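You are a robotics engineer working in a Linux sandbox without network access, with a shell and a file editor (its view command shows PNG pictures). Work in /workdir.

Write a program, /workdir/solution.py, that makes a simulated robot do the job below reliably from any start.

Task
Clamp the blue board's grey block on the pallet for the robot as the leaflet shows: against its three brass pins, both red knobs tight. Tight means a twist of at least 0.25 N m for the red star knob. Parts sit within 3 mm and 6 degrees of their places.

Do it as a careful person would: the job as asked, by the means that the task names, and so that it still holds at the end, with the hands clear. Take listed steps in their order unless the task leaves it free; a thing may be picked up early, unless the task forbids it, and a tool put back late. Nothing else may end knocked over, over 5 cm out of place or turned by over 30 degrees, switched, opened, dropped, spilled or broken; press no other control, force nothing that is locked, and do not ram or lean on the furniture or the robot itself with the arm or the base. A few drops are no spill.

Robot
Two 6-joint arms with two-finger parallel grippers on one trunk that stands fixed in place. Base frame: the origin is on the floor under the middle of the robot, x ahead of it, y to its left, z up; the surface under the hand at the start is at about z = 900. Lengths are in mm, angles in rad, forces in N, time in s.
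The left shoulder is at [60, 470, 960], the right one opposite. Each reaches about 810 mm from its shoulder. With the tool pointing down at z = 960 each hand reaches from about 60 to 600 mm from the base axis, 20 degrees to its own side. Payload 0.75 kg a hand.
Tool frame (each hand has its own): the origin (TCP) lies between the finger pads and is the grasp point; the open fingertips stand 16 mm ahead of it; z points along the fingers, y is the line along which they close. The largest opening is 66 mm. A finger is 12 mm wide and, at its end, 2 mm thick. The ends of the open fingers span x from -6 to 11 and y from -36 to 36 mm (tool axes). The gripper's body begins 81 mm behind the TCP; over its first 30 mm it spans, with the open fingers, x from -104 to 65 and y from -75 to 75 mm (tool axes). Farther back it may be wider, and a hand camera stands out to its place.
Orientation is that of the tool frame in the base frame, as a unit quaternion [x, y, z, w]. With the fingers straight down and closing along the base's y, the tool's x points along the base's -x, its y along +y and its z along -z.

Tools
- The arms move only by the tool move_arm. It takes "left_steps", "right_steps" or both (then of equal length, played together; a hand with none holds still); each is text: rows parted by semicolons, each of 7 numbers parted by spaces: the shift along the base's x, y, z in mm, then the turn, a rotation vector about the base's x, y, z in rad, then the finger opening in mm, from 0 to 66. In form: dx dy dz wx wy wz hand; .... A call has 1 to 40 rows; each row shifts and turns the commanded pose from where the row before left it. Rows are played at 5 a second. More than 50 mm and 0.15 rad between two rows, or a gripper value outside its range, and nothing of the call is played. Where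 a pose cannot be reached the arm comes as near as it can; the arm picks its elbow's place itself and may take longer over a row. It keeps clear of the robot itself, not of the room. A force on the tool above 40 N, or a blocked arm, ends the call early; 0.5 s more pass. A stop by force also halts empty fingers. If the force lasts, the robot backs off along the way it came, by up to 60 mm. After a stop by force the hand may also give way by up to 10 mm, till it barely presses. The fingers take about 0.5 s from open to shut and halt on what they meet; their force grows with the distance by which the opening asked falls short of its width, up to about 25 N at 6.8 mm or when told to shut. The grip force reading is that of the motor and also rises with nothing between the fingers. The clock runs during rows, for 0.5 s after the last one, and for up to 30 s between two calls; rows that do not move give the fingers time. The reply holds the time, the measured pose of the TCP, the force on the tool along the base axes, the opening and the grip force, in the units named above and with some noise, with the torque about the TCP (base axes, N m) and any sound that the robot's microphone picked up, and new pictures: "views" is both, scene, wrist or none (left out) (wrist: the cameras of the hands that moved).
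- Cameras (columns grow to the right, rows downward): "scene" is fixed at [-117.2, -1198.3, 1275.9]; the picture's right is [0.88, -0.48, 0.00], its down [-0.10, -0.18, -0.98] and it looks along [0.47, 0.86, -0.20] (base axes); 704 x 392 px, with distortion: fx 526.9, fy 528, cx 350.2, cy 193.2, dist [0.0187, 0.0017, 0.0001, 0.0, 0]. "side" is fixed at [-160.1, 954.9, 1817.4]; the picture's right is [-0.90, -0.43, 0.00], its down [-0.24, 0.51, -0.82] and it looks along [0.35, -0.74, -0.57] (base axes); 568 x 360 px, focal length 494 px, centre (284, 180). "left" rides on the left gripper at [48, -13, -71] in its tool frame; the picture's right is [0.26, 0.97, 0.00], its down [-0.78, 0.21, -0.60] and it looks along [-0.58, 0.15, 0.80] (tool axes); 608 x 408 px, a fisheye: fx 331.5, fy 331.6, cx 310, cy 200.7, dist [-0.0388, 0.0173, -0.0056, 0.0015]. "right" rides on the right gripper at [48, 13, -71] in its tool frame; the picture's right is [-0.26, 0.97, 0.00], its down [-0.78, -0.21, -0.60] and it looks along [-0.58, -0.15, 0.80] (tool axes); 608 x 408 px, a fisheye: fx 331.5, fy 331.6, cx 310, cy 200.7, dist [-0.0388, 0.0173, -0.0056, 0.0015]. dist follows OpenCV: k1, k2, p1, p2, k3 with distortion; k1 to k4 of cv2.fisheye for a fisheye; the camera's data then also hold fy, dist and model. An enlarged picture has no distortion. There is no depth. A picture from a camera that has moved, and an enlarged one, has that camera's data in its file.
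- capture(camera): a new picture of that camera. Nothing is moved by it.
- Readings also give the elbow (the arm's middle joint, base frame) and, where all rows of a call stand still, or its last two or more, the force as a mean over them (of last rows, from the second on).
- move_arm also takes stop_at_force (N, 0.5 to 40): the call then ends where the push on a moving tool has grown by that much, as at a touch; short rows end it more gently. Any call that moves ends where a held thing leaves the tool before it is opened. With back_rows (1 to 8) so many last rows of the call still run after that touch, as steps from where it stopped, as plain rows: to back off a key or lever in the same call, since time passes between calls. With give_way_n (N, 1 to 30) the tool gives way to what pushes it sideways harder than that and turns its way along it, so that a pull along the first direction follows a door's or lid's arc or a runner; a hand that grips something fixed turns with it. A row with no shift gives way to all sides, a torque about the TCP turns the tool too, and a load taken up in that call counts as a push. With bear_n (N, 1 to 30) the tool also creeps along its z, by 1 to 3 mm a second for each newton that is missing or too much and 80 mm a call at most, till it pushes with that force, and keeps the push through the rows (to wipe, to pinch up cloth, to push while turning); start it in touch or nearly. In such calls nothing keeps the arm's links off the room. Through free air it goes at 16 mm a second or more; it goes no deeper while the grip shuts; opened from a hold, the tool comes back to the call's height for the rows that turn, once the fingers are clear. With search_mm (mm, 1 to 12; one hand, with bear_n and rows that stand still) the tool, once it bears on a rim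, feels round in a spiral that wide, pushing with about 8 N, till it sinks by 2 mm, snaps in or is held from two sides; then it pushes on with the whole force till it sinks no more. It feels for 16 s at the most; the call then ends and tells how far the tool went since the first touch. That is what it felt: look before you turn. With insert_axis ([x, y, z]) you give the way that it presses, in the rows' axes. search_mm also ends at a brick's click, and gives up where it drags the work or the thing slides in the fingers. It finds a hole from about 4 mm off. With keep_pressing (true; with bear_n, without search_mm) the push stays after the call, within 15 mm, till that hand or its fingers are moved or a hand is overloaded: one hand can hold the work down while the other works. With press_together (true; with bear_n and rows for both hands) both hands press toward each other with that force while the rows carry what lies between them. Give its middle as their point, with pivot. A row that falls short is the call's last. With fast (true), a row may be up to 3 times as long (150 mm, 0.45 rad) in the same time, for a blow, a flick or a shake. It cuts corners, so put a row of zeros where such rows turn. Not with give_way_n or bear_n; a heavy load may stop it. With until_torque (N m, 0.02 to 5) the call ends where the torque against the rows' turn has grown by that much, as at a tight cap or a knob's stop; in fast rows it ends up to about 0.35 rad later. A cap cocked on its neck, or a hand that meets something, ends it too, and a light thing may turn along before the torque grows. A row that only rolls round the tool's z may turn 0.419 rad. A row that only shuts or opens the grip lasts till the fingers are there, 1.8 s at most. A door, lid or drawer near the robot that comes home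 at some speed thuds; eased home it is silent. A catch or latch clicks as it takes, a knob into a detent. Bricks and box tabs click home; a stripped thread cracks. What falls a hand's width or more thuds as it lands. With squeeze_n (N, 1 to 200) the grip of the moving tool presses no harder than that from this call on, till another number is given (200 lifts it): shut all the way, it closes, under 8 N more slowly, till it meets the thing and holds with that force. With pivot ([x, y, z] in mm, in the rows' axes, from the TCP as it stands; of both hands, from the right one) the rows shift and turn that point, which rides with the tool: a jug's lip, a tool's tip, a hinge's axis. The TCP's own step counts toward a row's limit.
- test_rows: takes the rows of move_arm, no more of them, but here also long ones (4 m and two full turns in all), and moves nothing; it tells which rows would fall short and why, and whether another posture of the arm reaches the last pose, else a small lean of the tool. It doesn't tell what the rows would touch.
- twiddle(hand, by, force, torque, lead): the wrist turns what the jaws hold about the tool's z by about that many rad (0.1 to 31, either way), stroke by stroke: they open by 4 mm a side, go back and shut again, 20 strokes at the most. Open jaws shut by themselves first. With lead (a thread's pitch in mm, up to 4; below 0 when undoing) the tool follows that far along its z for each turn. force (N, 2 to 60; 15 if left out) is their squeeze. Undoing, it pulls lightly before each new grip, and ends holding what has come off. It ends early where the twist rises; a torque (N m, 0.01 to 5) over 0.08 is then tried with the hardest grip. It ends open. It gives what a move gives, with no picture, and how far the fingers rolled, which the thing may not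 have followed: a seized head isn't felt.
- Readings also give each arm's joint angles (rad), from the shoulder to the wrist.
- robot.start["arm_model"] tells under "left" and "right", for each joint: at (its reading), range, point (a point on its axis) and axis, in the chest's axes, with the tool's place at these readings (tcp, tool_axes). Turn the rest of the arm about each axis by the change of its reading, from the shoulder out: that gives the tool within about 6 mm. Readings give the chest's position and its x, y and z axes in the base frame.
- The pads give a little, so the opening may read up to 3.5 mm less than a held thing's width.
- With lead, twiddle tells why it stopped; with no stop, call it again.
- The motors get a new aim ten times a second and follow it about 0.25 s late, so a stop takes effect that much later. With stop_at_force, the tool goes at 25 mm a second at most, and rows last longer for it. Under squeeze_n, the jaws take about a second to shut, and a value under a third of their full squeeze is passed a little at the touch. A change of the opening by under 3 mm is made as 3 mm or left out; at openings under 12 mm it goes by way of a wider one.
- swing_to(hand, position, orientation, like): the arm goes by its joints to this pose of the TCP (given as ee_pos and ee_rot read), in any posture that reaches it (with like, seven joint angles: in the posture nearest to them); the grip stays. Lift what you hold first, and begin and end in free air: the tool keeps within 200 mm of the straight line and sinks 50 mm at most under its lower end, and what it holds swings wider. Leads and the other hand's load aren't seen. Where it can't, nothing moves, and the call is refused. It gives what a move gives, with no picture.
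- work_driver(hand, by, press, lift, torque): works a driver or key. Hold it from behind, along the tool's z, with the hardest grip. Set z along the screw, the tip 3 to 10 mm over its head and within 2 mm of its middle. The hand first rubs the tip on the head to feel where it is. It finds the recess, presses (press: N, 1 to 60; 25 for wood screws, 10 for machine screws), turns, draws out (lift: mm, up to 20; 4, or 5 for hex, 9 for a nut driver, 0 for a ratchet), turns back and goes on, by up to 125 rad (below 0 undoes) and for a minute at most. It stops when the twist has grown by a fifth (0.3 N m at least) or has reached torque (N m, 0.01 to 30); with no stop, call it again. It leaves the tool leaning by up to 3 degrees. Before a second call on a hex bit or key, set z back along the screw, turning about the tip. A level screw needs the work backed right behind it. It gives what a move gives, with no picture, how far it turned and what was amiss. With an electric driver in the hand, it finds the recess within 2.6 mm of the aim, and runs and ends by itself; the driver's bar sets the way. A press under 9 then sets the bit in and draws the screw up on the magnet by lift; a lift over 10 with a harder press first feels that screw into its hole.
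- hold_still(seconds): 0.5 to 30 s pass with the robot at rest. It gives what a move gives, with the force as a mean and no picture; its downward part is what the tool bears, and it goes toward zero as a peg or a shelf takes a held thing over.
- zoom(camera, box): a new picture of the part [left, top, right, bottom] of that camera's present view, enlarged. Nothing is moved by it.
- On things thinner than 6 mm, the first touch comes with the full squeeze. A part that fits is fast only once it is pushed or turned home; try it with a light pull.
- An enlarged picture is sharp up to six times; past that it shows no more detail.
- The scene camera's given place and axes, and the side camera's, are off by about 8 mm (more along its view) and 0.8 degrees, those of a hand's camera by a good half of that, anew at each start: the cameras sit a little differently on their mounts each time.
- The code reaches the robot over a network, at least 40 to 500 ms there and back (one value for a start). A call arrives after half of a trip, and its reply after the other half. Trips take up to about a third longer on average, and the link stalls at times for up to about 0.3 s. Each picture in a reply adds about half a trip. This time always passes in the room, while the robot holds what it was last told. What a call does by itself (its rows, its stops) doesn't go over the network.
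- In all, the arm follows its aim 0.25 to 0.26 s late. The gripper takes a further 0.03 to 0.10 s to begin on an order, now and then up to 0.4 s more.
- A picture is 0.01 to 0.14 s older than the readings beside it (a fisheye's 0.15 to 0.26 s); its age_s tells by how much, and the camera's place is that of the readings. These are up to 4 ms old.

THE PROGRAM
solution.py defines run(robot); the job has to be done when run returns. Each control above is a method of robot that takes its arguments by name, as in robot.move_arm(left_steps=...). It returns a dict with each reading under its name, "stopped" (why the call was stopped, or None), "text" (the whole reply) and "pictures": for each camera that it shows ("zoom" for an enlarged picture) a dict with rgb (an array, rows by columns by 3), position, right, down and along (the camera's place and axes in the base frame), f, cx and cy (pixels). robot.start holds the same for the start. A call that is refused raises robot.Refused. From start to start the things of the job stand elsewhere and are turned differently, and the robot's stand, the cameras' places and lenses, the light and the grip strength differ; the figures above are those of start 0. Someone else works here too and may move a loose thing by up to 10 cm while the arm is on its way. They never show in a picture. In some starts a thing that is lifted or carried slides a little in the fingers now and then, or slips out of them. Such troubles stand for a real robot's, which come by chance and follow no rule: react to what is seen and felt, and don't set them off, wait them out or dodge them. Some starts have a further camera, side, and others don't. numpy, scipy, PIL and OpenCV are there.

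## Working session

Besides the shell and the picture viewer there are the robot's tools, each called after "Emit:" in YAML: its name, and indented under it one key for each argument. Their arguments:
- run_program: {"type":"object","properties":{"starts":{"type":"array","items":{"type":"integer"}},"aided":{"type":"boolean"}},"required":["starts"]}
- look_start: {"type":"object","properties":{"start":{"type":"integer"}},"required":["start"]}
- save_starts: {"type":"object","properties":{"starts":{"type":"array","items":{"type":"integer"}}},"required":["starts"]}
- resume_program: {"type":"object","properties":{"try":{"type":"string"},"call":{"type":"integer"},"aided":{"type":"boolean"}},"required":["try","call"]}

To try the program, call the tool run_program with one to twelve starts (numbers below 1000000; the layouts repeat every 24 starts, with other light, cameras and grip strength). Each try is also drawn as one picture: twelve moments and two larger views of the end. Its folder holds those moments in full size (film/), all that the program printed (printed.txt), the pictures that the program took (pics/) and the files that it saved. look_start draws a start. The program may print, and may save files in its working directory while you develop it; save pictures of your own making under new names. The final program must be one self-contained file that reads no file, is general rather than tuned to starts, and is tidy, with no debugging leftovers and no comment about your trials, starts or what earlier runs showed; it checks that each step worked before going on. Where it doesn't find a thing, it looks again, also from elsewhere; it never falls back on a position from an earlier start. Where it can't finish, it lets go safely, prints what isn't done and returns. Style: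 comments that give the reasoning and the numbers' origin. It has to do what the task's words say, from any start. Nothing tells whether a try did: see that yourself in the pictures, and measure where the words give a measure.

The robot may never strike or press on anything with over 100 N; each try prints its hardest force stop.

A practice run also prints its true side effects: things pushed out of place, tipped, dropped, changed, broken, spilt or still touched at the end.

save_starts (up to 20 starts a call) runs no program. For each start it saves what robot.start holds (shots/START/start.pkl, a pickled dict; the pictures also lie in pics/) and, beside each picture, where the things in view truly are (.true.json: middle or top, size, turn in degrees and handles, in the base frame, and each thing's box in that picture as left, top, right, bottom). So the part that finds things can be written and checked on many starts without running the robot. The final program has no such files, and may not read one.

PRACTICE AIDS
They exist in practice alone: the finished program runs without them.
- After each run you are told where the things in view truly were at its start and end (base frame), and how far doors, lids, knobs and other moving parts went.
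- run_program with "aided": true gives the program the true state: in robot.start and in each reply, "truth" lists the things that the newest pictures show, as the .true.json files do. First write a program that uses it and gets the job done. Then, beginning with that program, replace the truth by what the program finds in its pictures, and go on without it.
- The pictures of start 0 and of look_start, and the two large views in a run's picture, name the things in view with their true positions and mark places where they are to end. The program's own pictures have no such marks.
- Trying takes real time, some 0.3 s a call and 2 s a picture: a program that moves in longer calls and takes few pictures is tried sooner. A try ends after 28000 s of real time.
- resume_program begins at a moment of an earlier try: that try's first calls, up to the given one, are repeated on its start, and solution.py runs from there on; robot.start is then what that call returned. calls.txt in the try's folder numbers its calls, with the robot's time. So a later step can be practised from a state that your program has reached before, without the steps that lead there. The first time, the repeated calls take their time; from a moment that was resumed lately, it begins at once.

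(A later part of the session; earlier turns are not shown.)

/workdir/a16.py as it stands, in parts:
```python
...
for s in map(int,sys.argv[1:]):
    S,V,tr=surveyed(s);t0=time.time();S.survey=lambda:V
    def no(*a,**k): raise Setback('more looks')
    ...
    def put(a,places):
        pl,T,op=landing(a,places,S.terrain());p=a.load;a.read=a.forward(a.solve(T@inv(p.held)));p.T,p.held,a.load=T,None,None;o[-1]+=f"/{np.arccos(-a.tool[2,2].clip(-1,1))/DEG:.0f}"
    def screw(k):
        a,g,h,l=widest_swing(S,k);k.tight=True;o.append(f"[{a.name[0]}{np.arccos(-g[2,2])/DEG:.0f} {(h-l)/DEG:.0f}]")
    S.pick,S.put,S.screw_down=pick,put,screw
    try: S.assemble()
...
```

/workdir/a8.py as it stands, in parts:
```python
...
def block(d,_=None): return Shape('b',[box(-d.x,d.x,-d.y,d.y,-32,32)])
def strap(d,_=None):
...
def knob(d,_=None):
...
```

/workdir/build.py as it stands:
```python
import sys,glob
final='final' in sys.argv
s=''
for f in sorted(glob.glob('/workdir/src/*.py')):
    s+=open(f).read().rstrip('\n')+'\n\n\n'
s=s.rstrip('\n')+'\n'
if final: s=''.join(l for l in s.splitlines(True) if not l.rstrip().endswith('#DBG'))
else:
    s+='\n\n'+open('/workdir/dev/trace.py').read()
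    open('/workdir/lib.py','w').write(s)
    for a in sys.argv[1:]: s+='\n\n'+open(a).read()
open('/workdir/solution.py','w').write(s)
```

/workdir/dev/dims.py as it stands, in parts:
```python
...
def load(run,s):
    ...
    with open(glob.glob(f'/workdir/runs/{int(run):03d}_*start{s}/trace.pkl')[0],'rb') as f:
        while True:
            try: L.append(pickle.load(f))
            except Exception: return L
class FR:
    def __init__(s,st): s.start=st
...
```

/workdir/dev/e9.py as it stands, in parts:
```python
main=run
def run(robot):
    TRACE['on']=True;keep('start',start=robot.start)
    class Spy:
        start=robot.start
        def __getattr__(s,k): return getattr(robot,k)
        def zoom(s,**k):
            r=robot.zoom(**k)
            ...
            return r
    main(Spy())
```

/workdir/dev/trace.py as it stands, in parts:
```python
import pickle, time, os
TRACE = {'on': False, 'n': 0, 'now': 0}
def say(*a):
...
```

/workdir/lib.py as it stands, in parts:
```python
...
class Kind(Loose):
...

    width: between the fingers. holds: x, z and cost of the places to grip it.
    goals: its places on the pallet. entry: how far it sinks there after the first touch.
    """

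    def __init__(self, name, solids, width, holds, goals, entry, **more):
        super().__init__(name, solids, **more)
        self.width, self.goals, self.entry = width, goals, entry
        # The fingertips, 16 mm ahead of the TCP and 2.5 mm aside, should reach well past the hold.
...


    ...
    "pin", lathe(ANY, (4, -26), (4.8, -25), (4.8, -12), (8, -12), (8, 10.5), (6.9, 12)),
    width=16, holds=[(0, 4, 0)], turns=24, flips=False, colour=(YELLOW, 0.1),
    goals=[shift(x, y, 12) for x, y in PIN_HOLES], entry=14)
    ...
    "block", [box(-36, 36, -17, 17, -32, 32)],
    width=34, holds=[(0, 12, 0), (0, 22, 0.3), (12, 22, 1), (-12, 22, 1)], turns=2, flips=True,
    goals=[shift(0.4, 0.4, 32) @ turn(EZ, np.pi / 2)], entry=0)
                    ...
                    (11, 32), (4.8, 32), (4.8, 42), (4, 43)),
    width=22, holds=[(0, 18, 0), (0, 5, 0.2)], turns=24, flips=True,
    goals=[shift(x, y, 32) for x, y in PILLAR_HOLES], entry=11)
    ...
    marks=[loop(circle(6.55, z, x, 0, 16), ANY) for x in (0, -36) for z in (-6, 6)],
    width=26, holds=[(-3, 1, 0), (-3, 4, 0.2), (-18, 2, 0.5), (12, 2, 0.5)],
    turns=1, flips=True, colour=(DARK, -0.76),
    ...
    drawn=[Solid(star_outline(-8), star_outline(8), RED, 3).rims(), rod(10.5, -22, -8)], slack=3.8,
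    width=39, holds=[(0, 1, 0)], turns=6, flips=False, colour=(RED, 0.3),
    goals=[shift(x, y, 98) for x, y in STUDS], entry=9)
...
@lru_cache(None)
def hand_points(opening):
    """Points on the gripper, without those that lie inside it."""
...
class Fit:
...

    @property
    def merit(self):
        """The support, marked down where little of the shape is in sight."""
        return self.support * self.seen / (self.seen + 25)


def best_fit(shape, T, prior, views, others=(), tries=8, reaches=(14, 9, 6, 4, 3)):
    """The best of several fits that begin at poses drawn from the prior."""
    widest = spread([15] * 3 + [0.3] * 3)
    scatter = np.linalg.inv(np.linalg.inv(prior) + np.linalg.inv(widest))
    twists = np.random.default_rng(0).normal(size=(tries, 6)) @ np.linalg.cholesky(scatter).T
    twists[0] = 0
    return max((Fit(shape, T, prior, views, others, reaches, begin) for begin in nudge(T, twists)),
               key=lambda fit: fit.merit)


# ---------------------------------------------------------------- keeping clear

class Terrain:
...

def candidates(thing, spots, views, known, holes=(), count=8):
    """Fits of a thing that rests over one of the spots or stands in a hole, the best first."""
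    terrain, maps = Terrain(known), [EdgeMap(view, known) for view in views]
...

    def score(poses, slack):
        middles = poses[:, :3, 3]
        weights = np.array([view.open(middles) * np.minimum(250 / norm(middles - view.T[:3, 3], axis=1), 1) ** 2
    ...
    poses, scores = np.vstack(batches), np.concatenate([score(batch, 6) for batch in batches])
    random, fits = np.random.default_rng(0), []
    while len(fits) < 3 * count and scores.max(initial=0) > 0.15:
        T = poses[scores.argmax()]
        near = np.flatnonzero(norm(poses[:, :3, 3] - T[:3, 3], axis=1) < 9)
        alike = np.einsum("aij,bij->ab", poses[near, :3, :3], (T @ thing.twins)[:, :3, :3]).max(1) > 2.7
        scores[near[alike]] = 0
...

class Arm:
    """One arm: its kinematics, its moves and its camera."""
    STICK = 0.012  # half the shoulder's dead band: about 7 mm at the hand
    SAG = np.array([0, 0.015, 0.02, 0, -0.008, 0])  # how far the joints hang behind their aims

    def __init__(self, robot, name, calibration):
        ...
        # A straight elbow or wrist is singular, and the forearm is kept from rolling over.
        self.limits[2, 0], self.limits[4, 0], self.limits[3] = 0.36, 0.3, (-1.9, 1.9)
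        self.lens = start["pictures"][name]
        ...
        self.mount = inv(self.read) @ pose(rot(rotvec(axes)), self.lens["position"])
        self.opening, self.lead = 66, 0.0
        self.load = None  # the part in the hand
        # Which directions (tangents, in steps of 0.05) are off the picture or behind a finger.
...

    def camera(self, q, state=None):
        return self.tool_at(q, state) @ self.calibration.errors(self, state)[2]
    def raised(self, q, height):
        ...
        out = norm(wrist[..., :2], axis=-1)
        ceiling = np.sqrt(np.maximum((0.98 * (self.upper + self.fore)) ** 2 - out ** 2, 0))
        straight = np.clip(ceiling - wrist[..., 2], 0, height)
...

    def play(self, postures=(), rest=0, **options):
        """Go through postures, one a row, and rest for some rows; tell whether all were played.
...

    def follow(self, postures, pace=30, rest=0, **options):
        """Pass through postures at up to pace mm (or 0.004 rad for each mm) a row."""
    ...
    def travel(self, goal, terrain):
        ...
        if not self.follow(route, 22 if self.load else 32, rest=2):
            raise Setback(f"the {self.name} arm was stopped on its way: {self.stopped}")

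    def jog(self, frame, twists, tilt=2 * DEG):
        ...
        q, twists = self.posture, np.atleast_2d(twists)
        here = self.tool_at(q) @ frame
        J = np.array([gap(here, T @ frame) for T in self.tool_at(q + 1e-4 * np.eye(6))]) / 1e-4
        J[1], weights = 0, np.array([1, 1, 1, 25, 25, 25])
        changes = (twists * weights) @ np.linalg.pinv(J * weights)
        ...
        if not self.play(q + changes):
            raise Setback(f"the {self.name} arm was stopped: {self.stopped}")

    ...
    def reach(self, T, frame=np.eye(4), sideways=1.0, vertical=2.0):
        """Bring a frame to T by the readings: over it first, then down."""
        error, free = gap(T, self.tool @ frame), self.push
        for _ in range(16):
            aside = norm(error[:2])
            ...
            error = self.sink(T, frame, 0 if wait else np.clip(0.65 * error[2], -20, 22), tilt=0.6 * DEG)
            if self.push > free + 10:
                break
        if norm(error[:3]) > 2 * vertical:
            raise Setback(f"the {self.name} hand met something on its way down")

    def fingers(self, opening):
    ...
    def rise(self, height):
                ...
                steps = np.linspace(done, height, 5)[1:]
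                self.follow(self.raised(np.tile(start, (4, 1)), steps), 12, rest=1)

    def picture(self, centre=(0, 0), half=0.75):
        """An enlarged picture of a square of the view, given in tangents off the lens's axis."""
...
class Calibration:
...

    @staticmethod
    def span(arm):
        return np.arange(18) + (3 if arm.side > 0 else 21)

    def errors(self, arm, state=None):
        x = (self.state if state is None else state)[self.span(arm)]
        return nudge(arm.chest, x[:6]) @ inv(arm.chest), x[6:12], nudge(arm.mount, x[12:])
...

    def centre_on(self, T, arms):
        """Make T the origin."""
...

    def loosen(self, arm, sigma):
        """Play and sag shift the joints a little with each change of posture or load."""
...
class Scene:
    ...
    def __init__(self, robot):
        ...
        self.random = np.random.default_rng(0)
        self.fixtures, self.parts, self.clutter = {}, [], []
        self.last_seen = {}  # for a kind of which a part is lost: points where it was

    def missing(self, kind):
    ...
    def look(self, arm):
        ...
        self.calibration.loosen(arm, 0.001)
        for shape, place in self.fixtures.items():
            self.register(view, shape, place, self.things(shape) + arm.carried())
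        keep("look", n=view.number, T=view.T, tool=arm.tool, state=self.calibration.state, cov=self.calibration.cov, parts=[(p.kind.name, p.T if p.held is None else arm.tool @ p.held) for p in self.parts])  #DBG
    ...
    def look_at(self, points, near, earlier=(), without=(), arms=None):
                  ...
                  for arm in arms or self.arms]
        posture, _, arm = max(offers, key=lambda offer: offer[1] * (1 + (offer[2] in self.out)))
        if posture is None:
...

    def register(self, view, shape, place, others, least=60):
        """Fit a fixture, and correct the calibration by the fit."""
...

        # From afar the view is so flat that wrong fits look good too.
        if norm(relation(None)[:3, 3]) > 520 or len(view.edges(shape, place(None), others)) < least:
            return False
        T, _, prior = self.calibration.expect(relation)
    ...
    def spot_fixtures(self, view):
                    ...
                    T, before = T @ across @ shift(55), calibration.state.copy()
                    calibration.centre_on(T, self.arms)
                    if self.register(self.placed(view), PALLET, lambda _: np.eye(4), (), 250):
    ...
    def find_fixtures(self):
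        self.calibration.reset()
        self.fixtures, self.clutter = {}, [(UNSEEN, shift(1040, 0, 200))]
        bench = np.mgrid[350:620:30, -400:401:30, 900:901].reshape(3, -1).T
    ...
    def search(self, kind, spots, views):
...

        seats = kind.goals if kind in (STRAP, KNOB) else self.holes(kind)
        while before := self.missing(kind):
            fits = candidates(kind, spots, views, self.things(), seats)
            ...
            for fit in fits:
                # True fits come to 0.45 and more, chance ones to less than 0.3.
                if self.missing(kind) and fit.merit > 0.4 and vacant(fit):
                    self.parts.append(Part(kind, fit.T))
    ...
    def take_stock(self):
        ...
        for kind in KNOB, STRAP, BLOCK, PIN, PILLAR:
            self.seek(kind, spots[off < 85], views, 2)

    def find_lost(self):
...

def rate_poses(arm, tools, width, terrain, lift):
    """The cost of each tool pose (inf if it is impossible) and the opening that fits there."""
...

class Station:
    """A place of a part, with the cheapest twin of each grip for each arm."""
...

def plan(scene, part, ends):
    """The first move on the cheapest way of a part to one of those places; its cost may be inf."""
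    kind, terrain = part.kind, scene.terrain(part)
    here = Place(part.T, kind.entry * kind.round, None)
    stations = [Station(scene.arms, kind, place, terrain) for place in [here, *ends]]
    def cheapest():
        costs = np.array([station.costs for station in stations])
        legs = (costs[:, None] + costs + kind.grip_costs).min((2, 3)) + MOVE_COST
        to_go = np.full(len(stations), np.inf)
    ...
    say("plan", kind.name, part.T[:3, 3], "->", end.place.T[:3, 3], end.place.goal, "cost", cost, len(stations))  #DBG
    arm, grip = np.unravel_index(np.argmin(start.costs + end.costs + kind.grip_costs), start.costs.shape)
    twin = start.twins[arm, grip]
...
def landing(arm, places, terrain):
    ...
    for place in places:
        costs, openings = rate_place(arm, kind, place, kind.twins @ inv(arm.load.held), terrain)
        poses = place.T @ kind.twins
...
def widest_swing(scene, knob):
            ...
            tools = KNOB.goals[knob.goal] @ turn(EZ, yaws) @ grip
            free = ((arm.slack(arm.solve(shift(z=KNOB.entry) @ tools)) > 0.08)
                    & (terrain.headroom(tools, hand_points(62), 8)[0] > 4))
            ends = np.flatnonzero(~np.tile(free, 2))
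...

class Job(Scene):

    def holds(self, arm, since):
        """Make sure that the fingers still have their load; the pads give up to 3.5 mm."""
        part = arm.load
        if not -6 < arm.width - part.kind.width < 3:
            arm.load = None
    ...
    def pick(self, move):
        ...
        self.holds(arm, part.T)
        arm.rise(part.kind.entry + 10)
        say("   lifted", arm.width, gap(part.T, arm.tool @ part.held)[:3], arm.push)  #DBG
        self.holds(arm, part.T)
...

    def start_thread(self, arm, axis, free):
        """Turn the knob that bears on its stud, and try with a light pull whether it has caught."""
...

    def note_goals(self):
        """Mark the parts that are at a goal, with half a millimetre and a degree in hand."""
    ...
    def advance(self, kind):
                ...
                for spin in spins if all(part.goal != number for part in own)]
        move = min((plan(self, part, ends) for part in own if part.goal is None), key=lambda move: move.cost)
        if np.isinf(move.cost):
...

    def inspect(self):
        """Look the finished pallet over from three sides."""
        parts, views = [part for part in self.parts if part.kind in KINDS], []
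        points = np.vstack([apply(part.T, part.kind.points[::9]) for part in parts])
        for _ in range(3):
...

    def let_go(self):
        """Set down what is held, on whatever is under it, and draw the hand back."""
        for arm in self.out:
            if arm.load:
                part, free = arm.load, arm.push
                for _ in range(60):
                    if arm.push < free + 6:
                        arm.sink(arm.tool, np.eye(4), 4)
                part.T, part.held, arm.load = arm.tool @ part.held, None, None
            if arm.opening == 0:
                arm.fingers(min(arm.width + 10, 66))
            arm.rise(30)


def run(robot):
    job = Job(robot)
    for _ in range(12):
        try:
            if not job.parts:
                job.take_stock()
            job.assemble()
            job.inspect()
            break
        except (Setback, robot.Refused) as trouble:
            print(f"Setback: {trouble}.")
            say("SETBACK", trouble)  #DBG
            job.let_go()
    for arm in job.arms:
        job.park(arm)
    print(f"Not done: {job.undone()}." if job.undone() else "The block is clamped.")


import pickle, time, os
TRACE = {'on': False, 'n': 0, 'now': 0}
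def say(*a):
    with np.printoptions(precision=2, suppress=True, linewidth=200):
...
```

```bash
cd /workdir && cp -r src src_v13 && cat > ed.py <<'E'
def sub(path,*pairs):
    path='/workdir/src/'+[f for f in __import__('os').listdir('/workdir/src') if f.startswith(str(path))][0]
    s=open(path).read()
    for a,b in zip(pairs[::2],pairs[1::2]):
        if isinstance(a,tuple):
            i=s.index(a[0]);j=s.index(a[1],i) if a[1] else len(s);assert s.count(a[0])==1,a
            s=s[:i]+b+s[j:]
        else:
            assert s.count(a)==1,(s.count(a),a)
            s=s.replace(a,b)
    open(path,'w').write(s)
E
python3 - <<'E'
from ed import sub
sub(40,
'''    SAG = np.array([0, 0.015, 0.02, 0, -0.008, 0])  # how far the joints hang behind their aims
''','''    STIFFNESS = 1000 * np.array([80, 230, 240, 11, 56, 10])  # N mm per rad: a push against the lag
''',
'''self.limits[2, 0], self.limits[4, 0], self.limits[3] = 0.36, 0.3, (-1.9, 1.9)''',
'''self.limits[2, 0], self.limits[4, 0], self.limits[3] = 0.45, 0.3, (-1.9, 1.9)''',
'''        self.opening, self.lead = 66, 0.0
''','''        self.aim, self.opening, self.lead = self.posture, 66, 0.0
''',
'''    def camera(self, q, state=None):''','''    @property
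    def lag(self):
        """How far the joints hang behind their aims, friction's share aside."""
        return self.aim - self.posture - self.lead * SHOULDER

    def moment(self, q, weight):
        """Gravity's moment at the shoulder in N m, with the links' weights put on three points."""
        elbow = self.upper * np.sin(q[..., 1])
        wrist = elbow + self.fore * np.sin(q[..., 1] + q[..., 2])
        tool = norm(self.forward(q)[..., :2, 3] - self.shoulder[:2], axis=-1)
        return (8 * elbow + 9.6 * wrist + (4.2 + weight) * tool) / 1000

    def rates(self, frame):
        """For each joint, the twist that it gives to a frame that rides with the hand."""
        here = self.tool @ frame
        return np.array([gap(here, T @ frame) for T in self.tool_at(self.posture + 1e-4 * np.eye(6))]) / 1e-4

    def camera(self, q, state=None):''',
'''(0.98 * (self.upper + self.fore))''','''(0.972 * (self.upper + self.fore))''',
('''    def play(self, postures''','''    def follow(self'''),
'''    def drive(self, aims, rest=0, **options):
        """Aim the joints at these angles, one set a row, and rest for some rows; tell whether all were played."""
        poses, steps = self.forward(np.vstack([self.aim, *aims])), []
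        for twist in map(gap, poses, poses[1:]):
            parts = int(max(norm(twist[:3]) / 49, norm(twist[3:]) / 0.149)) + 1  # a row's limits
            steps += [twist / parts] * parts
        rows = [" ".join(f"{value:.5f}" for value in (*step, self.opening))
                for step in [*steps, *np.zeros((rest, 6))]]
        for first in range(0, len(rows), 40):
            text = ";".join(rows[first:first + 40])
            self.note(self.robot.move_arm(**{f"{self.name}_steps": text}, **options))
            if self.stopped:
                say("STOPPED", self.name, self.stopped)  #DBG
                break
        # After a stop, the robot aims at where it is.
        self.aim = self.posture if self.stopped else [self.aim, *aims][-1]
        keep("play", arm=self.name, path=aims, aim=self.aim, steps=steps, q=self.posture, force=self.force, torque=self.torque, width=self.width, load=self.load and self.load.kind.name, text=self.reply["text"] if "ound" in self.reply["text"] else "")  #DBG
        return not self.stopped

    def play(self, postures=(), rest=0, **options):
        """Go through postures, one a row, with the lag that the joints have now.

        Friction holds the shoulder until its aim is STICK ahead, so its aim leads by that much.
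        """
        path, leads = np.vstack([self.posture, *postures]), [self.lead]
        for change in np.diff(path[:, 1]):
            moves = abs(change) > 1e-9
            leads.append(moves * np.clip(leads[-1] + 8 * change, -self.STICK, self.STICK))
        aims = path + self.lag + np.outer(leads, SHOULDER)
        aims[:, 2] = np.maximum(aims[:, 2], 0.3)
        played = self.drive(aims[1:], rest, **options)
        self.lead = played * np.clip(leads[-1] + (path[-1] - self.posture)[1], -self.STICK, self.STICK)
        return played

    def bear(self, frame, force, lag):
        """Put a force on what a riding frame touches; lag is that of the joints in free air.

        The arm is 15 times stiffer lengthwise than crosswise, so a plain step into
        the work would also shove it sideways, and the pallet slides at about 10 N.
        """
        strain = self.rates(frame)[:, :3] @ force / self.STIFFNESS
        self.drive(np.linspace(self.aim, self.posture + lag + strain, 4)[1:], rest=1)
        self.lead = 0.0

''',
'''        here = self.tool_at(q) @ frame
        J = np.array([gap(here, T @ frame) for T in self.tool_at(q + 1e-4 * np.eye(6))]) / 1e-4
''','''        here, J = self.tool @ frame, self.rates(frame)
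''',
'''class Arm:''','''SHOULDER = np.eye(6)[1]


class Arm:''')
sub(50,'''(1 + (offer[2] in self.out))''','''(4 + (offer[2] in self.out))''',
'''        for shape, place in self.fixtures.items():
            fit = Fit(shape, place(None), spread''','''        keep("survey", n=[v.number for v in views], state=self.calibration.state, cov=self.calibration.cov)  #DBG
        for shape, place in self.fixtures.items():
            fit = Fit(shape, place(None), spread''')
E
cat > dev/e10.py <<'E'
def run(robot):
    TRACE['on']=True;keep('start',start=robot.start)
    J=Job(robot);views=J.survey();spots=J.ground(20,4)
    for k in KNOB,STRAP,BLOCK,PIN,PILLAR: J.search(k,J.ground(110,4) if k.round else spots,views)
    J.missing=lambda k:0
    b=[p for p in J.parts if p.kind is BLOCK][0];arms=J.arms
    arm=min(arms,key=lambda a:norm(a.foot-b.T[:3,3]));J.arms=[arm]
    m=plan(J,b,[Place(b.T,0,0)]);J.arms=arms;J.pick(m);arm.rise(130)
    def post(w,lean):
        return arm.joints(shift(*arm.shoulder)@turn(EZ,-arm.side*1.05)@shift(w,0,150+arm.hand_length*np.cos(lean))@turn(EY,np.pi-lean)@shift(z=arm.hand_length))
    lean=72*DEG;out=[]
    q=post(400,lean)
    arm.follow(arm.sweep(arm.posture,q),20,rest=2)
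    for w in 400,430,450,470,490,510,530,545:
        arm.follow([post(w,lean)],20,rest=2);q=arm.posture;lag=arm.lag
        arm.follow([q-.07*SHOULDER],15,rest=2)
        out.append(f"{arm.moment(q,4.2):.1f}:{(q-arm.posture)[1]*1e3:.0f}({arm.force[2]:.0f})")
        arm.drive([q+lag],2);arm.lead=0
    print(arm.name,*out)
E
python3 build.py dev/e10.py
```

```text
(no output)
```

Emit:
run_program:
  starts: [2,6]
  aided: true

```text
start 2: the program ran to its end; ended at 174 s after 65 calls; force stops 0; side effects: pl block is still touched; pl block does not stay where it was left; picture: runs/014_start2/film.png
truly, at the start (base frame, mm): brass stop pin middle [385.0, 7.0, 919.0], turned 11.0 degrees; brass stop pin middle [332.0, -72.0, 919.0], turned 4.0 degrees; brass stop pin middle [330.0, -176.0, 919.0], turned 55.0 degrees; small grey block middle [440.0, -85.0, 952.0], turned -90.0 degrees; heel pillar middle [500.0, -325.0, 943.0], turned -90.0 degrees; black clamp strap middle [378.0, -245.0, 933.0], turned -90.0 degrees; heel pillar middle [425.0, 2.0, 943.0], turned -40.0 degrees; black clamp strap middle [438.0, -245.0, 933.0], turned -90.0 degrees; red star knob middle [503.0, -190.0, 935.0], turned -90.0 degrees; red star knob middle [503.0, -270.0, 935.0], turned -90.0 degrees; clamp kit board middle [440.0, -160.0, 913.0], turned -90.0 degrees; steel pallet middle [510.0, 170.0, 955.0], turned -90.0 degrees; red T-handle vice wrench middle [649.0, -151.0, 912.0], turned -85.0 degrees; swarf curl middle [620.0, -270.0, 909.0], turned -99.0 degrees; swarf curl middle [633.0, -273.0, 909.0], turned -93.0 degrees; swarf tin middle [640.0, -270.0, 925.0], turned -90.0 degrees
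truly, at the end (base frame, mm): brass stop pin middle [385.0, 7.0, 919.0], turned 11.0 degrees; brass stop pin middle [332.0, -72.0, 919.0], turned 4.0 degrees; brass stop pin middle [330.0, -176.0, 919.0], turned 55.0 degrees; small grey block middle [433.0, 184.0, 1086.0], turned 55.0 degrees; heel pillar middle [500.0, -325.0, 943.0], turned -90.0 degrees; black clamp strap middle [378.0, -245.0, 933.0], turned -90.0 degrees; heel pillar middle [425.0, 2.0, 943.0], turned -40.0 degrees; black clamp strap middle [438.0, -245.0, 933.0], turned -90.0 degrees; red star knob middle [503.0, -190.0, 935.0], turned -90.0 degrees; red star knob middle [503.0, -270.0, 935.0], turned -90.0 degrees; steel pallet middle [510.0, 170.0, 955.0], turned -90.0 degrees; pallet leaflet middle [741.0, 126.0, 1033.0], turned -89.0 degrees; clamp kit board middle [440.0, -160.0, 913.0], turned -90.0 degrees; red T-handle vice wrench middle [649.0, -151.0, 912.0], turned -85.0 degrees; blue shop rag middle [672.0, 468.0, 901.0], its own corners [[556.0, 577.0, 901.0], [562.0, 359.0, 901.0], [782.0, 364.0, 901.0], [776.0, 582.0, 901.0]], 100% lying open
truly, parts that move: front vice jaw slides from -12 (shut) to 22 (open) mm: 0 at the start, 0 to 0 on the way, 0 at the end
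right 9.5:70(-4) 10.5:50(-6) 11.0:45(-6) 11.5:41(-6) 12.0:40(-5) 12.5:36(-4) 13.1:2(-6) 13.5:-0(-3)

start 6: the program ran to its end; ended at 158 s after 58 calls; force stops 0; side effects: pl block is still touched; pl block does not stay where it was left; picture: runs/014_start6/film.png
truly, at the start (base frame, mm): brass stop pin middle [282.0, 120.0, 919.0], turned -82.0 degrees; brass stop pin middle [278.0, 90.0, 919.0], turned -91.0 degrees; brass stop pin middle [330.0, 15.0, 925.0], turned -90.0 degrees; small grey block middle [390.0, 65.0, 952.0], turned -90.0 degrees; heel pillar middle [298.0, -180.0, 943.0], turned 133.0 degrees; black clamp strap middle [328.0, -95.0, 933.0], turned -90.0 degrees; heel pillar middle [505.0, 156.0, 943.0], turned -133.0 degrees; black clamp strap middle [388.0, -95.0, 933.0], turned -90.0 degrees; red star knob middle [453.0, -40.0, 935.0], turned -90.0 degrees; red star knob middle [453.0, -120.0, 935.0], turned -90.0 degrees; clamp kit board middle [390.0, -10.0, 913.0], turned -90.0 degrees; steel pallet middle [460.0, 320.0, 955.0], turned -90.0 degrees; red T-handle vice wrench middle [599.0, -1.0, 912.0], turned -85.0 degrees; swarf tin middle [590.0, -120.0, 925.0], turned -90.0 degrees; swarf curl middle [597.0, -120.0, 909.0], turned -87.0 degrees; pallet leaflet middle [708.0, 278.0, 1033.0], turned -89.0 degrees
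truly, at the end (base frame, mm): brass stop pin middle [282.0, 120.0, 919.0], turned -82.0 degrees; brass stop pin middle [278.0, 90.0, 919.0], turned -91.0 degrees; brass stop pin middle [330.0, 15.0, 925.0], turned -90.0 degrees; small grey block middle [436.0, -185.0, 1094.0], turned 117.0 degrees; heel pillar middle [298.0, -180.0, 943.0], turned 133.0 degrees; black clamp strap middle [328.0, -95.0, 933.0], turned -90.0 degrees; heel pillar middle [505.0, 156.0, 943.0], turned -133.0 degrees; black clamp strap middle [388.0, -95.0, 933.0], turned -90.0 degrees; red star knob middle [453.0, -40.0, 935.0], turned -90.0 degrees; red star knob middle [453.0, -120.0, 935.0], turned -90.0 degrees; swarf tin middle [590.0, -120.0, 925.0], turned -90.0 degrees; clamp kit board middle [390.0, -10.0, 913.0], turned -90.0 degrees; swarf curl middle [597.0, -120.0, 909.0], turned -87.0 degrees; paint brush middle [580.0, -310.0, 908.0], turned -82.0 degrees; red T-handle vice wrench middle [599.0, -1.0, 912.0], turned -85.0 degrees; aluminium blank middle [760.0, -240.0, 920.0], turned -86.0 degrees
truly, parts that move: front vice jaw slides from -12 (shut) to 22 (open) mm: 0 at the start, 0 to 0 on the way, 0 at the end
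left 9.5:69(-5) 10.5:47(-6) 11.0:54(-4) 11.5:41(-7) 12.0:40(-6) 12.5:8(-5) 13.0:2(-4) 13.4:-0(-5)
```

```bash
cd /workdir && cat runs/013_start{2,4,6,9,11}/log.txt | awk '$2=="reg" && $5=="False" && $7<0.45 {printf "%s %s %s %s; ", $1,$4,$6,$7}'; echo; cat runs/013_start{2,4,6,9,11}/log.txt | grep -c "reg "; python3 - <<'E'
from dev.dims import *
for l in load(13,0):
    if l['tag']=='play' and 799<l['t']<805: print(l['t'],l['width'])
E
cat runs/013_start*/log.txt | awk '$2=="refit"' | sed -E 's/\[[0-9, ]+\]/x/' | awk '{k=$4; if(!(k in m)||$6<m[k]&&$6>0.2) m[k]=$6; if($6<0.45) printf "%s %s %s %s; ",$1,$4,$5,$6}'; echo; cat runs/013_start*/log.txt | awk '$2=="load" && $6<0.45 {printf "%s %s %s %s %s; ",$1,$4,$5,$6,$7}'; cat src/10_geometry.py | sed -n 1,30p
```

```text
172.2 board 110 0.44; 393.8 pallet 133 0.17; 443.3 pallet 149 0.24; 492.8 pallet 147 0.25; 535.3 pallet 122 0.16; 
388
799.4 25.8
802.1 0.0
803.0 0.0
803.9 0.0
804.7 0.0
851.4 strap 272 0.07; 1025.1 knob 131 0.02; 383.6 pin 99 0.10; 389.1 pin 219 0.07; 499.3 pin 100 0.11; 505.6 pin 225 0.10; 365.6 pillar 168 0.19; 372.8 pillar 351 0.07; 1067.3 knob 64 0.00; 1074.2 knob 139 0.01; 535.3 pin 80 0.38; 614.9 pin 111 0.13; 623.5 pin 202 0.06; 855.8 pin 129 0.11; 861.4 pin 278 0.13; 
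221.2 pin 83 0.36 0.64; 122.6 pin 100 0.44 0.43; 215.7 pin 104 0.43 0.43; 529.7 pillar 146 0.44 0.44; 432.6 pin 108 0.43 0.44; 393.8 pin 54 0.36 0.36; 443.3 pin 91 0.42 0.42; 492.8 pin 70 0.41 0.41; 553.1 pin 51 0.44 0.50; from collections import namedtuple
from copy import copy
from functools import cached_property, lru_cache

import cv2
import numpy as np
from scipy.spatial.transform import Rotation

# ---------------------------------------------------------------- geometry
# Lengths are in mm, angles in rad, poses are 4 x 4 matrices (or stacks of them).

DEG = np.pi / 180
EX, EY, EZ = np.eye(3)
norm = np.linalg.norm


class Setback(Exception):
    """A step did not work; the caller looks again and retries."""


def unit(v):
    return v / (norm(v, axis=-1, keepdims=True) + 1e-12)


def pose(R=np.eye(3), p=(0, 0, 0)):
    R, p = np.asarray(R, float), np.asarray(p, float)
    T = np.zeros(np.broadcast_shapes(R.shape[:-2], p.shape[:-1]) + (4, 4))
    T[..., :3, :3], T[..., :3, 3], T[..., 3, 3] = R, p, 1
    return T
```

```bash
cd /workdir && python3 - <<'E'
from ed import sub
sub(25,
'''    width: between the fingers. holds: x, z and cost of the places to grip it.
''','''    weight: in N. width: between the fingers. holds: x, z and cost of the places to grip it.
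''',
'''solids, width, holds, goals, entry, **more):''','''solids, weight, width, holds, goals, entry, **more):''',
'''self.width, self.goals, self.entry = width, goals, entry''','''self.weight, self.width, self.goals, self.entry = weight, width, goals, entry''',
'''    width=16, holds=[(0, 4, 0)], turns=24, flips=False, colour=(YELLOW, 0.1),''','''    weight=0.5, width=16, holds=[(0, 4, 0)], turns=24, flips=False, colour=(YELLOW, 0.07),''',
'''    width=34,''','''    weight=4.2, width=34,''','''    width=22,''','''    weight=2, width=22,''','''    width=26,''','''    weight=2, width=26,''','''    width=39,''','''    weight=0.3, width=39,''',
('''def hand_points(opening)''',None),'''def hand_points(*openings):
    """Points on the gripper at each of those openings, without those that lie inside it."""
    hands = map(hand_shape, openings)
    return np.unique(np.vstack([hand.points[hand.distance(hand.points) > -4.1] for hand in hands]), axis=0)
''')
sub(37,
('''    def score(poses, slack):
        middles''','''    random, fits ='''),
'''    def nearness(middles):
        weights = np.array([view.open(middles) * np.minimum(250 / norm(middles - view.T[:3, 3], axis=1), 1) ** 2
                            for view in views])
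        return weights * (weights > 0.25)

    def tinted(poses):
        shares = np.array([view.share(poses[:, :3, 3], tint) for view in views])
        return poses[(nearness(poses[:, :3, 3]) * (shares - least)).sum(0) > 0]

    def score(poses, slack):
        total, weights = np.zeros(len(poses)), nearness(poses[:, :3, 3])
        for edge_map, weight, shown in zip(maps, weights, weights > 0):
            total[shown] += weight[shown] * edge_map.score(thing, poses[shown], slack)
        # A single view cannot tell near from far, so it counts for less than several.
        return total / (weights.sum(0) + 0.5)

    batches = [tinted(batch) if tint.any() else batch for batch in resting_poses(thing, spots, terrain)]
    batches.append(np.reshape(seats, (-1, 4, 4)))
    poses, scores = np.vstack(batches), np.concatenate([score(batch, 6) for batch in batches])
''',
'''known, holes=(), count=8):
    """Fits of a thing that rests over one of the spots or stands in a hole, the best first."""''',
'''known, seats, count=10):
    """Fits of a thing that rests over one of the spots or in one of the seats, the best first."""''',
'''        near = np.flatnonzero(norm(poses[:, :3, 3] - T[:3, 3], axis=1) < 9)
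''','''        off = norm(poses[:, :3, 3] - T[:3, 3], axis=1)
        scores[off < 35] *= 0.93  # so that one busy patch does not take up the whole list
        near = np.flatnonzero(off < 9)
''')
sub(40,
'''        return self.aim - self.posture - self.lead * SHOULDER
''','''        lag = self.aim - self.posture
        lag[1] = max(lag[1] - self.lead, -0.055)  # beyond that, its motor has no more to give
        return lag
''',
'''        """Gravity's moment at the shoulder in N m, with the links' weights put on three points."""''',
'''        """Gravity's moment at the shoulder in N m. Its motor lifts up to 12 and holds over 13."""''',
'''                self.follow(self.raised(np.tile(start, (4, 1)), steps), 12, rest=1)
''','''                self.follow(self.raised(np.tile(start, (4, 1)), steps), 12, rest=1)
        return done
''',
('''    def centre_on(self''','''    def loosen('''),
'''    def centred_on(self, T, arms):
        """The state if T were the origin."""
        state, board = self.state.copy(), inv(T) @ self.board()
        state[:3] = *board[:2, 3], yaw_of(board[:, 0])
        for arm in arms:
            state[self.span(arm)[:6]] = gap(arm.chest, inv(T) @ self.errors(arm)[0] @ arm.chest)
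        return state

    def unsettle(self, fixture, arms, size):
        """The pallet and the board lie loose: allow for one having slid by about size mm."""
        for twist in size * np.diag([1, 1, 0, 0, 0, 0.007])[[0, 1, 5]]:
            change = (self.centred_on(nudge(np.eye(4), twist), arms) - self.state
                      if fixture is PALLET else np.r_[twist[[0, 1, 5]], np.zeros(36)])
            self.cov = self.cov + np.outer(change, change)

''')
sub(50,
'''        for shape, place in self.fixtures.items():
            self.register(view, shape, place, self.things(shape) + arm.carried())
''','''        for shape, place in self.fixtures.items():
            others = self.things(shape) + arm.carried()
            if self.shows(view, shape, place(None), others):
                for slide in 0.4, 4, 20:
                    self.calibration.unsettle(shape, self.arms, slide)
                    if self.register(view, shape, place, others):
                        break
                else:
                    self.surveyed = False
                    raise Setback(f"the {shape.name} is not where it was")
''',
'''    def register(self, view, shape, place, others, least=60):''','''    @staticmethod
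    def shows(view, shape, T, others=()):
        """Whether a fixture can be fitted. From afar the view is so flat that wrong fits look good too."""
        return norm(T[:3, 3] - view.T[:3, 3]) < 520 and len(view.edges(shape, T, others)) >= 70

    def register(self, view, shape, place, others, least=50):''',
'''        # From afar the view is so flat that wrong fits look good too.
        if norm(relation(None)[:3, 3]) > 520 or len(view.edges(shape, place(None), others)) < least:
''','''        if not self.shows(view, shape, place(None), others):
''',
'''calibration.centre_on(T, self.arms)''','''calibration.state = calibration.centred_on(T, self.arms)''',
'''        self.fixtures, self.parts, self.clutter = {}, [], []
''','''        self.fixtures, self.parts, self.clutter = {}, [], []
        self.surveyed = False
''',
'''        self.fixtures, self.clutter = {}, [(UNSEEN''','''        self.fixtures, self.parts, self.clutter = {}, [], [(UNSEEN''',
'''        seats = kind.goals if kind in (STRAP, KNOB) else self.holes(kind)
''','''        def sure(fit):
            """True fits come to 0.45 and more; chance ones to under 0.3, if seen in two views."""
            return fit.merit > 0.38 and fit.seen > 1.2 * len(kind.edges(apply(inv(fit.T), views[-1].T[:3, 3])))

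        seats = self.holes(kind) or (kind.goals if kind in KINDS else [])
        if kind is KNOB:
            seats = [T @ shift(z=z) @ turn(EZ, np.arange(0, 60, 15) * DEG) for T in seats for z in (1, 4, 7)]
''',
'''                # True fits come to 0.45 and more, chance ones to less than 0.3.
                if self.missing(kind) and fit.merit > 0.4 and vacant(fit):''','''                if self.missing(kind) and sure(fit) and vacant(fit):''',
'''            self.seek(kind, spots[off < 85], views, 2)
''','''            self.search(kind, spots[off < 125], views)
        self.surveyed = True
        for kind in filter(self.missing, KINDS[::-1]):
            self.seek(kind, spots, views, 2)
''')
sub(60,
('''def rate_poses(''','''class Station'''),
'''def rate_poses(arm, kind, tools, terrain, lift, margin):
    """The cost of each tool pose (inf if it is impossible) and the opening that fits there.

    Plans are made with a margin, so that they still hold when the grip comes out a little off.
    """
    costs, openings, strain = np.full(len(tools), np.inf), np.zeros(len(tools)), np.zeros(len(tools))
    lean, roll = np.arccos(np.clip(-tools[:, 2, 2], -1, 1)), np.abs(tools[:, 2, 1])
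    # The hand comes straight down, so its fingers have to close about level.
    picks = np.flatnonzero((lean < (84 - 6 * margin) * DEG) & (roll < min(roll.min() + 0.3, 0.6)))
    for height in (lift, 0):
        if len(picks):
            q = arm.solve(shift(z=height) @ tools[picks])
            # A nearly straight arm moves jerkily, and far out it is too weak for the block.
            strain[picks] += (12 * np.maximum(0.8 - q[:, 2], 0) ** 2
                              + 12 * np.maximum(arm.moment(q, kind.weight) - 11.4, 0) ** 2)
            picks = picks[arm.slack(q) > 0.06 * margin]
    for spare, cost in ((12, 0), (6, 0.8)):
        points = hand_points(kind.width, kind.width + spare)
        tight, near, wide = terrain.headroom(tools[picks], points, 1 + margin, 5, 10) < 1.5 * margin - 1
        cost = np.where(tight, np.inf, cost + near + 0.4 * wide)
        better = cost < costs[picks]
        costs[picks[better]], openings[picks[better]] = cost[better], kind.width + spare
        picks = picks[near]
    return costs + (lean / (45 * DEG)) ** 2 + 4 * roll + strain, openings


def rate_place(arm, kind, place, grips, terrain, margin=1):
    """The cost and the opening for each grip of a part at a place."""
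    turns = np.linspace(0, -FIRST_TURN, 3 if kind is KNOB and place.goal is not None else 1)
    rated = np.array([rate_poses(arm, kind, T @ grips, terrain, place.entry + 8, margin)
                      for T in place.T @ turn(EZ, turns)])
    return rated[:, 0].max(0), rated[:, 1].min(0)


''',
'''kind.twins @ inv(arm.load.held), terrain)''','''kind.twins @ inv(arm.load.held), terrain, 0)''',
'''def plan(scene, part, ends):
    """The first move on the cheapest way of a part to one of those places; its cost may be inf."""
    kind, terrain = part.kind, scene.terrain(part)
''','''def plan(scene, part, ends, variety):
    """The first move on the cheapest way of a part to one of those places; its cost may be inf.

    variety scatters the grips' costs, so that a way that has failed is not tried for ever.
    """
    kind, terrain = part.kind, scene.terrain(part)
    grip_costs = kind.grip_costs + variety * scene.random.random((2, len(kind.grips)))
''',
'''costs + kind.grip_costs).min''','''costs + grip_costs).min''',
'''end.costs + kind.grip_costs)''','''end.costs + grip_costs)''',
'''            free = ((arm.slack(arm.solve(shift(z=KNOB.entry) @ tools)) > 0.08)
''','''            free = ((arm.slack(arm.solve(shift(z=KNOB.entry) @ tools)) > 0.12)
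''')
sub(70,
'''class Job(Scene):

''','''class Job(Scene):
    """The steps of the leaflet. Each is checked, and what has gone wrong is planned anew."""

    failures = 0  # tries in a row that brought no part to its place

''',
'''        if not -6 < arm.width - part.kind.width < 3:''','''        if part and not -6 < arm.width - part.kind.width < 3:''',
('''        arm.rise(part.kind.entry + 10)
        say("   lifted"''','''    @staticmethod
    def swing'''),
'''        risen = arm.rise(part.kind.entry + 15)
        say("   lifted", arm.width, gap(part.T, arm.tool @ part.held)[:3], arm.push)  #DBG
        self.holds(arm, part.T)
        if risen < 8:
            raise Setback(f"the {part.kind.name} does not come up")

    def descend(self, arm, seat, foot, entry):
        """Lower the load till it stalls, and press it on while it goes; return the height left.

        The hand then goes slack, with the lag that it had in free air, which is returned too.
        """
        lag, free = arm.lag, arm.push
        height = due = gap(seat, arm.tool @ foot)[2]
        # In free air, friction holds the hand back by less than 5 mm.
        while height - due < 5 and height > 0.5 and arm.push < free + 7:
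            # Once it has entered, the hole steers it.
            due = min(due + 0.7, height) - 3
            height = arm.sink(seat, foot, 3, 0.6 * (height > entry - 2))[2]
            self.holds(arm, seat)
        for force in 5, 8, 8, 8, 8:
            arm.bear(foot, -force * EZ, lag)
            before, height = height, gap(seat, arm.tool @ foot)[2]
            say("      bear", force, gap(seat, arm.tool @ foot) * [1, 1, 1, 57, 57, 57], arm.push, arm.force)  #DBG
            if before - height < 1 and (force > 5 or height < 1.5):
                break
        arm.bear(foot, -arm.load.kind.weight * EZ, lag)
        say("      eased", gap(seat, arm.tool @ foot) * [1, 1, 1, 57, 57, 57], arm.push, arm.force)  #DBG
        return height, lag

    def lower(self, arm, place, T):
        """Seat the load at T; tell whether it is seated."""
        part, kind, entry = arm.load, arm.load.kind, place.entry
        special = kind if place.goal is not None else None
        if special is KNOB:
            T, entry = shift(z=entry) @ T, 0
        seat = shift(z=apply(T, kind.corners)[:, 2].min() - T[2, 3]) @ T
        foot = part.held @ inv(T) @ seat
        if special is BLOCK:
            # Down past the pins with 2.5 mm to spare, then lightly against them.
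            for height in 32, 8:
                arm.reach(shift(-2.5, -2.5, height) @ seat, foot, 1, 3)
            seat = shift(0.7, 0.7) @ seat
            for _ in range(2):
                arm.sink(seat, foot, 0)
            return abs(self.descend(arm, seat, foot, -np.inf)[0]) < 3.5
        # A hole takes what comes within 2 mm of its middle. After a miss, try beside it.
        for aside in (0, 0), (1, -1), (-1, 1):
            arm.reach(shift(*aside, entry + 4.5) @ seat, foot, 0.8, 2)
            height, lag = self.descend(arm, shift(*aside) @ seat, foot, entry)
            if abs(height) < 3.5:
                say("   put", part.kind.name, gap(seat, arm.tool @ foot) * [1, 1, 1, 57, 57, 57])  #DBG
                return special is not KNOB or self.start_thread(arm, seat[:3, 3], foot, lag)
            say("      PECK", gap(seat, arm.tool @ foot)[:3])  #DBG
            arm.rise(max(entry + 6 - height, 5))
        return False

''',
('''    def start_thread(''','''    def note_goals'''),
'''    def start_thread(self, arm, axis, foot, lag):
        """Turn the knob while it bears on its stud, and try with a light pull whether it has caught."""
        arm.bear(foot, -4 * EZ, lag)
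        self.swing(arm, axis, -FIRST_TURN, pace=18, rest=1)
        level = arm.tool[2, 3]
        arm.bear(foot, 7 * EZ, lag)
        say("      pull", arm.tool[2, 3] - level, arm.push, arm.force)  #DBG
        caught = arm.tool[2, 3] < level + 3
        arm.bear(foot, np.zeros(3), lag)
        return caught

    def release(self, arm, T, opening):
        """Let the load go at T, draw back and see that it is there."""
        part, arm.load = arm.load, None
        part.T, part.held = T, None
        arm.fingers(opening)
        arm.rise(45)
        arm.fingers(66)
        if not self.refit(part, [self.look(arm)]):
            self.confirm(part)

    def put(self, arm, places):
        """Put the load down at one of the places, or else at a rest."""
        part, kind = arm.load, arm.load.kind
        for attempt in range(7):
            terrain = self.terrain()
            choice = (attempt < 4 and landing(arm, places, terrain)
                      or landing(arm, rests(self, kind, terrain), terrain))
            if not choice:
                raise Setback(f"the {kind.name} sits too badly in the fingers")
            (place, T, opening), since = choice, arm.tool
            try:
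                self.go(arm, arm.raised(arm.solve(T @ inv(part.held)), 36 if kind is BLOCK else place.entry + 20), 0)
                self.holds(arm, since)
                self.look(arm)
                if self.check_load(arm) > 4:
                    continue
                if self.lower(arm, place, T):
                    break
            except Blocked as trouble:
                print(f"Setback: {trouble}.")
                say("SETBACK", trouble)  #DBG
            self.holds(arm, since)
            arm.rise(place.entry + 10)
        else:
            raise Setback(f"the {kind.name} does not go into its place")
        if kind is KNOB and place.goal is not None:
            T = shift(*T[:3, 3] + place.entry * EZ) @ turn(EZ, yaw_of((arm.tool @ part.held)[:, 0]))
        self.release(arm, T, opening)

    def tighten(self, arm, axis, room):
        """Turn on in small steps, by room at most; return the turn and whether the knob is tight.

        Friction falsifies the twist by up to 0.25 N m, so it has to read 0.55 twice running.
        """
        turned, twists = 0, [0]
        for _ in range(int(min(room, 40 * DEG) / (2.5 * DEG))):
            turned += self.swing(arm, axis, -2.5 * DEG, rest=1)
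            twists.append(arm.torque[2])
            say("      tighten", turned / DEG, arm.width, arm.force, arm.torque)  #DBG
            if min(twists[-2:]) > 0.55:
                return turned, True
        return turned, False

    def screw_down(self, knob):
        """Turn a knob clockwise, stroke by stroke, till it is tight on its strap."""
        arm, grip, high, low = widest_swing(self, knob)
        axis, yaw = KNOB.goals[knob.goal][:3, 3], None
        say("SCREW", arm.name, np.arccos(-grip[2, 2]) / DEG, high / DEG, low / DEG)  #DBG
        # The thread is six turns long; the strokes are enough for twelve.
        for _ in range(int(24 * np.pi / max(high - low - 30 * DEG, 30 * DEG))):
            # The pads lie flat on a lobe, or across two, every 30 degrees.
            lobe = yaw_of(knob.T[:, 0])
            start = high - (high - lobe + 5 * DEG) % (30 * DEG) + 5 * DEG
            if yaw is None:
                self.hover(arm, knob, turn(EZ, start - lobe) @ grip)
            else:
                self.swing(arm, axis, start - yaw, pace=35, rest=2)
                if arm.stopped or not self.refit(knob, [self.look(arm)]):
                    raise Setback("the hand has lost the knob")
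            arm.reach(shift(*axis[:2], knob.T[2, 3]) @ turn(EZ, start) @ grip, np.eye(4), 1.5, 2.5)
            lag = arm.lag
            arm.fingers(0)
            if abs(arm.width - KNOB.width) > 7:
                raise Setback("the hand has lost the knob")
            yaw = start + self.swing(arm, axis, low - start, pace=25, until_torque=0.3)
            say("   stroke", (yaw - start) / DEG, knob.T[2, 3], arm.width, arm.force, arm.torque, arm.stopped)  #DBG
            tight = False
            if arm.stopped or arm.torque[2] > 0.3:
                arm.bear(np.eye(4), np.zeros(3), lag)
                turned, tight = self.tighten(arm, axis, yaw - low)
                yaw += turned
            knob.T = knob.T @ turn(EZ, yaw - start)
            knob.T[2, 3] = max(knob.T[2, 3] + PITCH * (yaw - start) / (2 * np.pi), axis[2])
            arm.opening = 62
            arm.bear(np.eye(4), np.zeros(3), lag)
            if tight:
                arm.rise(40)
                self.confirm(knob)
                if knob.T[2, 3] > axis[2] + 2.5:
                    raise Setback("a knob is stiff before it bears on its strap")
                knob.tight = True
                return
        raise Setback("a knob does not get tight")

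''',
'''plan(self, part, ends) for''','''plan(self, part, ends, max(self.failures - 2, 0)) for''',
'''        while True:
            self.find_lost()
            self.note_goals()
''','''        undone = None
        while self.failures < 12:
            self.find_lost()
            self.note_goals()
            self.failures = 0 if undone not in (None, self.undone()) else self.failures + 1
            undone = self.undone()
''',
'''            else:
                return

    def inspect''','''            else:
                return self.inspect()

    def inspect''',
('''    def let_go(self)''',None),
'''    def let_go(self):
        """Set down what is held, on whatever is under it, and draw the hand back."""
        for arm in self.out:
            with suppress(Setback):
                self.holds(arm, arm.tool)
                if arm.load:
                    self.descend(arm, shift(z=BENCH - arm.tool[2, 3]) @ arm.tool, np.eye(4), np.inf)
            with suppress(Setback):
                if arm.load:
                    self.release(arm, arm.tool @ arm.load.held, arm.load.kind.width + 8)
                else:
                    arm.fingers(max(arm.opening, min(arm.width + 10, 66)))
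                    arm.rise(30)


def run(robot):
    job = Job(robot)
    for _ in range(25):
        try:
            if not job.surveyed:
                job.take_stock()
            job.assemble()
            break
        except (Setback, robot.Refused) as trouble:
            print(f"Setback: {trouble}.")
            say("SETBACK", trouble)  #DBG
            job.let_go()
            # When nothing works several times running, the picture of the bench may be wrong.
            job.failures += 1
            job.surveyed &= job.failures not in (7, 8)
    for arm in job.arms:
        with suppress(Setback):
            job.park(arm)
    print(f"Not done: {job.undone()}." if job.undone() else "The block is clamped.")
''')
sub(10,'''from copy import copy''','''from contextlib import suppress
from copy import copy''','''def unit(v):''','''class Blocked(Setback):
    """A hand did not get to where it was sent."""


def unit(v):''')
sub(40,'''raise Setback(f"the {self.name} arm was stopped on''','''raise Blocked(f"the {self.name} arm was stopped on''',
'''raise Setback(f"the {self.name} arm was stopped:''','''raise Blocked(f"the {self.name} arm was stopped:''',
'''        error, free = gap(T, self.tool @ frame), self.push
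''','''        error, free, lag = gap(T, self.tool @ frame), self.push, self.lag
''',
'''            if self.push > free + 10:
                break
        if norm(error[:3]) > 2 * vertical:
            raise Setback(''','''            if self.push > free + 10:
                self.bear(frame, np.zeros(3), lag)
                break
        if norm(error[:3]) > 2 * vertical:
            raise Blocked(''')
E
python3 build.py dev/e9.py; sed -i 's/S.pick,S.put,S.screw_down=pick,put,screw/S.pick,S.put,S.screw_down,S.inspect=pick,put,screw,int/; s/surveyed(s);/surveyed(s,13 if s in(0,2,4,6,9,11) else 12);/; s|o\[-1\]+=f"/{np.arccos(-a.tool\[2,2\].clip(-1,1))/DEG:.0f}"|o[-1]+=f"/{np.arccos(-a.tool[2,2].clip(-1,1))/DEG:.0f}"+(f"M{a.moment(a.posture,p.kind.weight):.1f}" if a.moment(a.posture,p.kind.weight)>11.4 else "")|' a16.py; export OMP_NUM_THREADS=1 OPENBLAS_NUM_THREADS=1; (python3 a16.py 0 2 4 9 > o1.txt 2>&1 & python3 a16.py 11 3 5 8 > o2.txt 2>&1; wait); cat o1.txt o2.txt
```

```text
0 knob1 knob1 strap1 strap1 block0 handle0 pin1 pin1 pin1 pillar1 pillar1 pin:r37/38 pin:r22/22 pin:r1/0 pin:l53/52 pin:l45/45 blo:r0/0 blo:l45/45M11.5 pil:r15/15 pil:r38/52 pil:l60/60 str:r30/30 str:r1/0 str:l23/22 kno:r30/30 [r45 125] kno:r0/0 kno:l23/23 [l45 150] 31 24
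2 knob1 knob1 strap1 strap1 block1 handle0 pin1 pin1 pin1 pillar2 pillar1 pin:l8/8 pin:l22/22 pin:l52/52 blo:r30/30 blo:l15/15 pil:l23/23 pil:r52/52M11.5 str:r0/0 str:l22/23 str:r1/0 str:l37/38 kno:r22/22 kno:l7/7 [l8 185] kno:r8/8 kno:l30/30 [l38 115] 30 31
4 knob2 knob2 strap2 strap2 block1 handle0 tin0 pin1 pin0 pin1 pillar2 pillar2 pin:l9/7 pin:l16/15 pin:l30/30 blo:l37/38 pil:l22/23 pil:r0/0 pil:l15/15 str:r1/0 str:l8/8 str:r1/0 str:l23/22 kno:r0/0 kno:l15/15 [l23 175] kno:r1/0 kno:l15/15 [l0 320] 35 36
no pin lies so that it can be gripped
9 knob1 knob1 strap1 strap1 block1 tin0 pin1 pin198 pin1 pillar1 pillar1 pin:l52/52 pin:r52/52 31 3
11 knob0 knob0 strap0 strap0 block0 tin0 pin0 pin1 pin0 pillar0 pillar1 pin:l29/30 pin:l52/52 pin:r0/0 pin:l45/45 blo:r0/0 blo:l22/22 pil:r22/23 pil:r17/75 pil:l37/38 str:r38/38 str:r1/0 str:l8/7 kno:r37/38 [l52 110] kno:r0/0 kno:l15/15 [l23 170] 30 25
more looks
more looks
3 knob1 knob0 strap0 strap0 block0 handle0 tin0 pin0 pin0 pin1 pillar1 45 0
5 knob0 knob1 strap1 strap1 block0 tin0 pin1 pin1 pin1 pillar0 pillar1 pin:l30/30 pin:r53/52 pin:l45/45 blo:r15/15M11.5 blo:l8/7 pil:l15/15 pil:r37/38 str:r52/52 str:r14/15 str:l0/0 kno:r7/8 kno:l8/8 [l0 320] kno:r7/8 kno:l30/30 [l38 115] 30 37
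8 knob1 knob0 strap1 strap1 block1 tin0 pin1 pin0 pin2 pillar1 pillar1 pin:l1/0 pin:l15/15 pin:l30/30 blo:r7/8 blo:l22/22 pil:l14/53 pil:l46/45 str:r0/0 str:l15/15 str:r1/0 str:l23/22 kno:r7/8 kno:l15/15 [l0 320] kno:r7/7 kno:l15/15 [l0 320] 30 31
```

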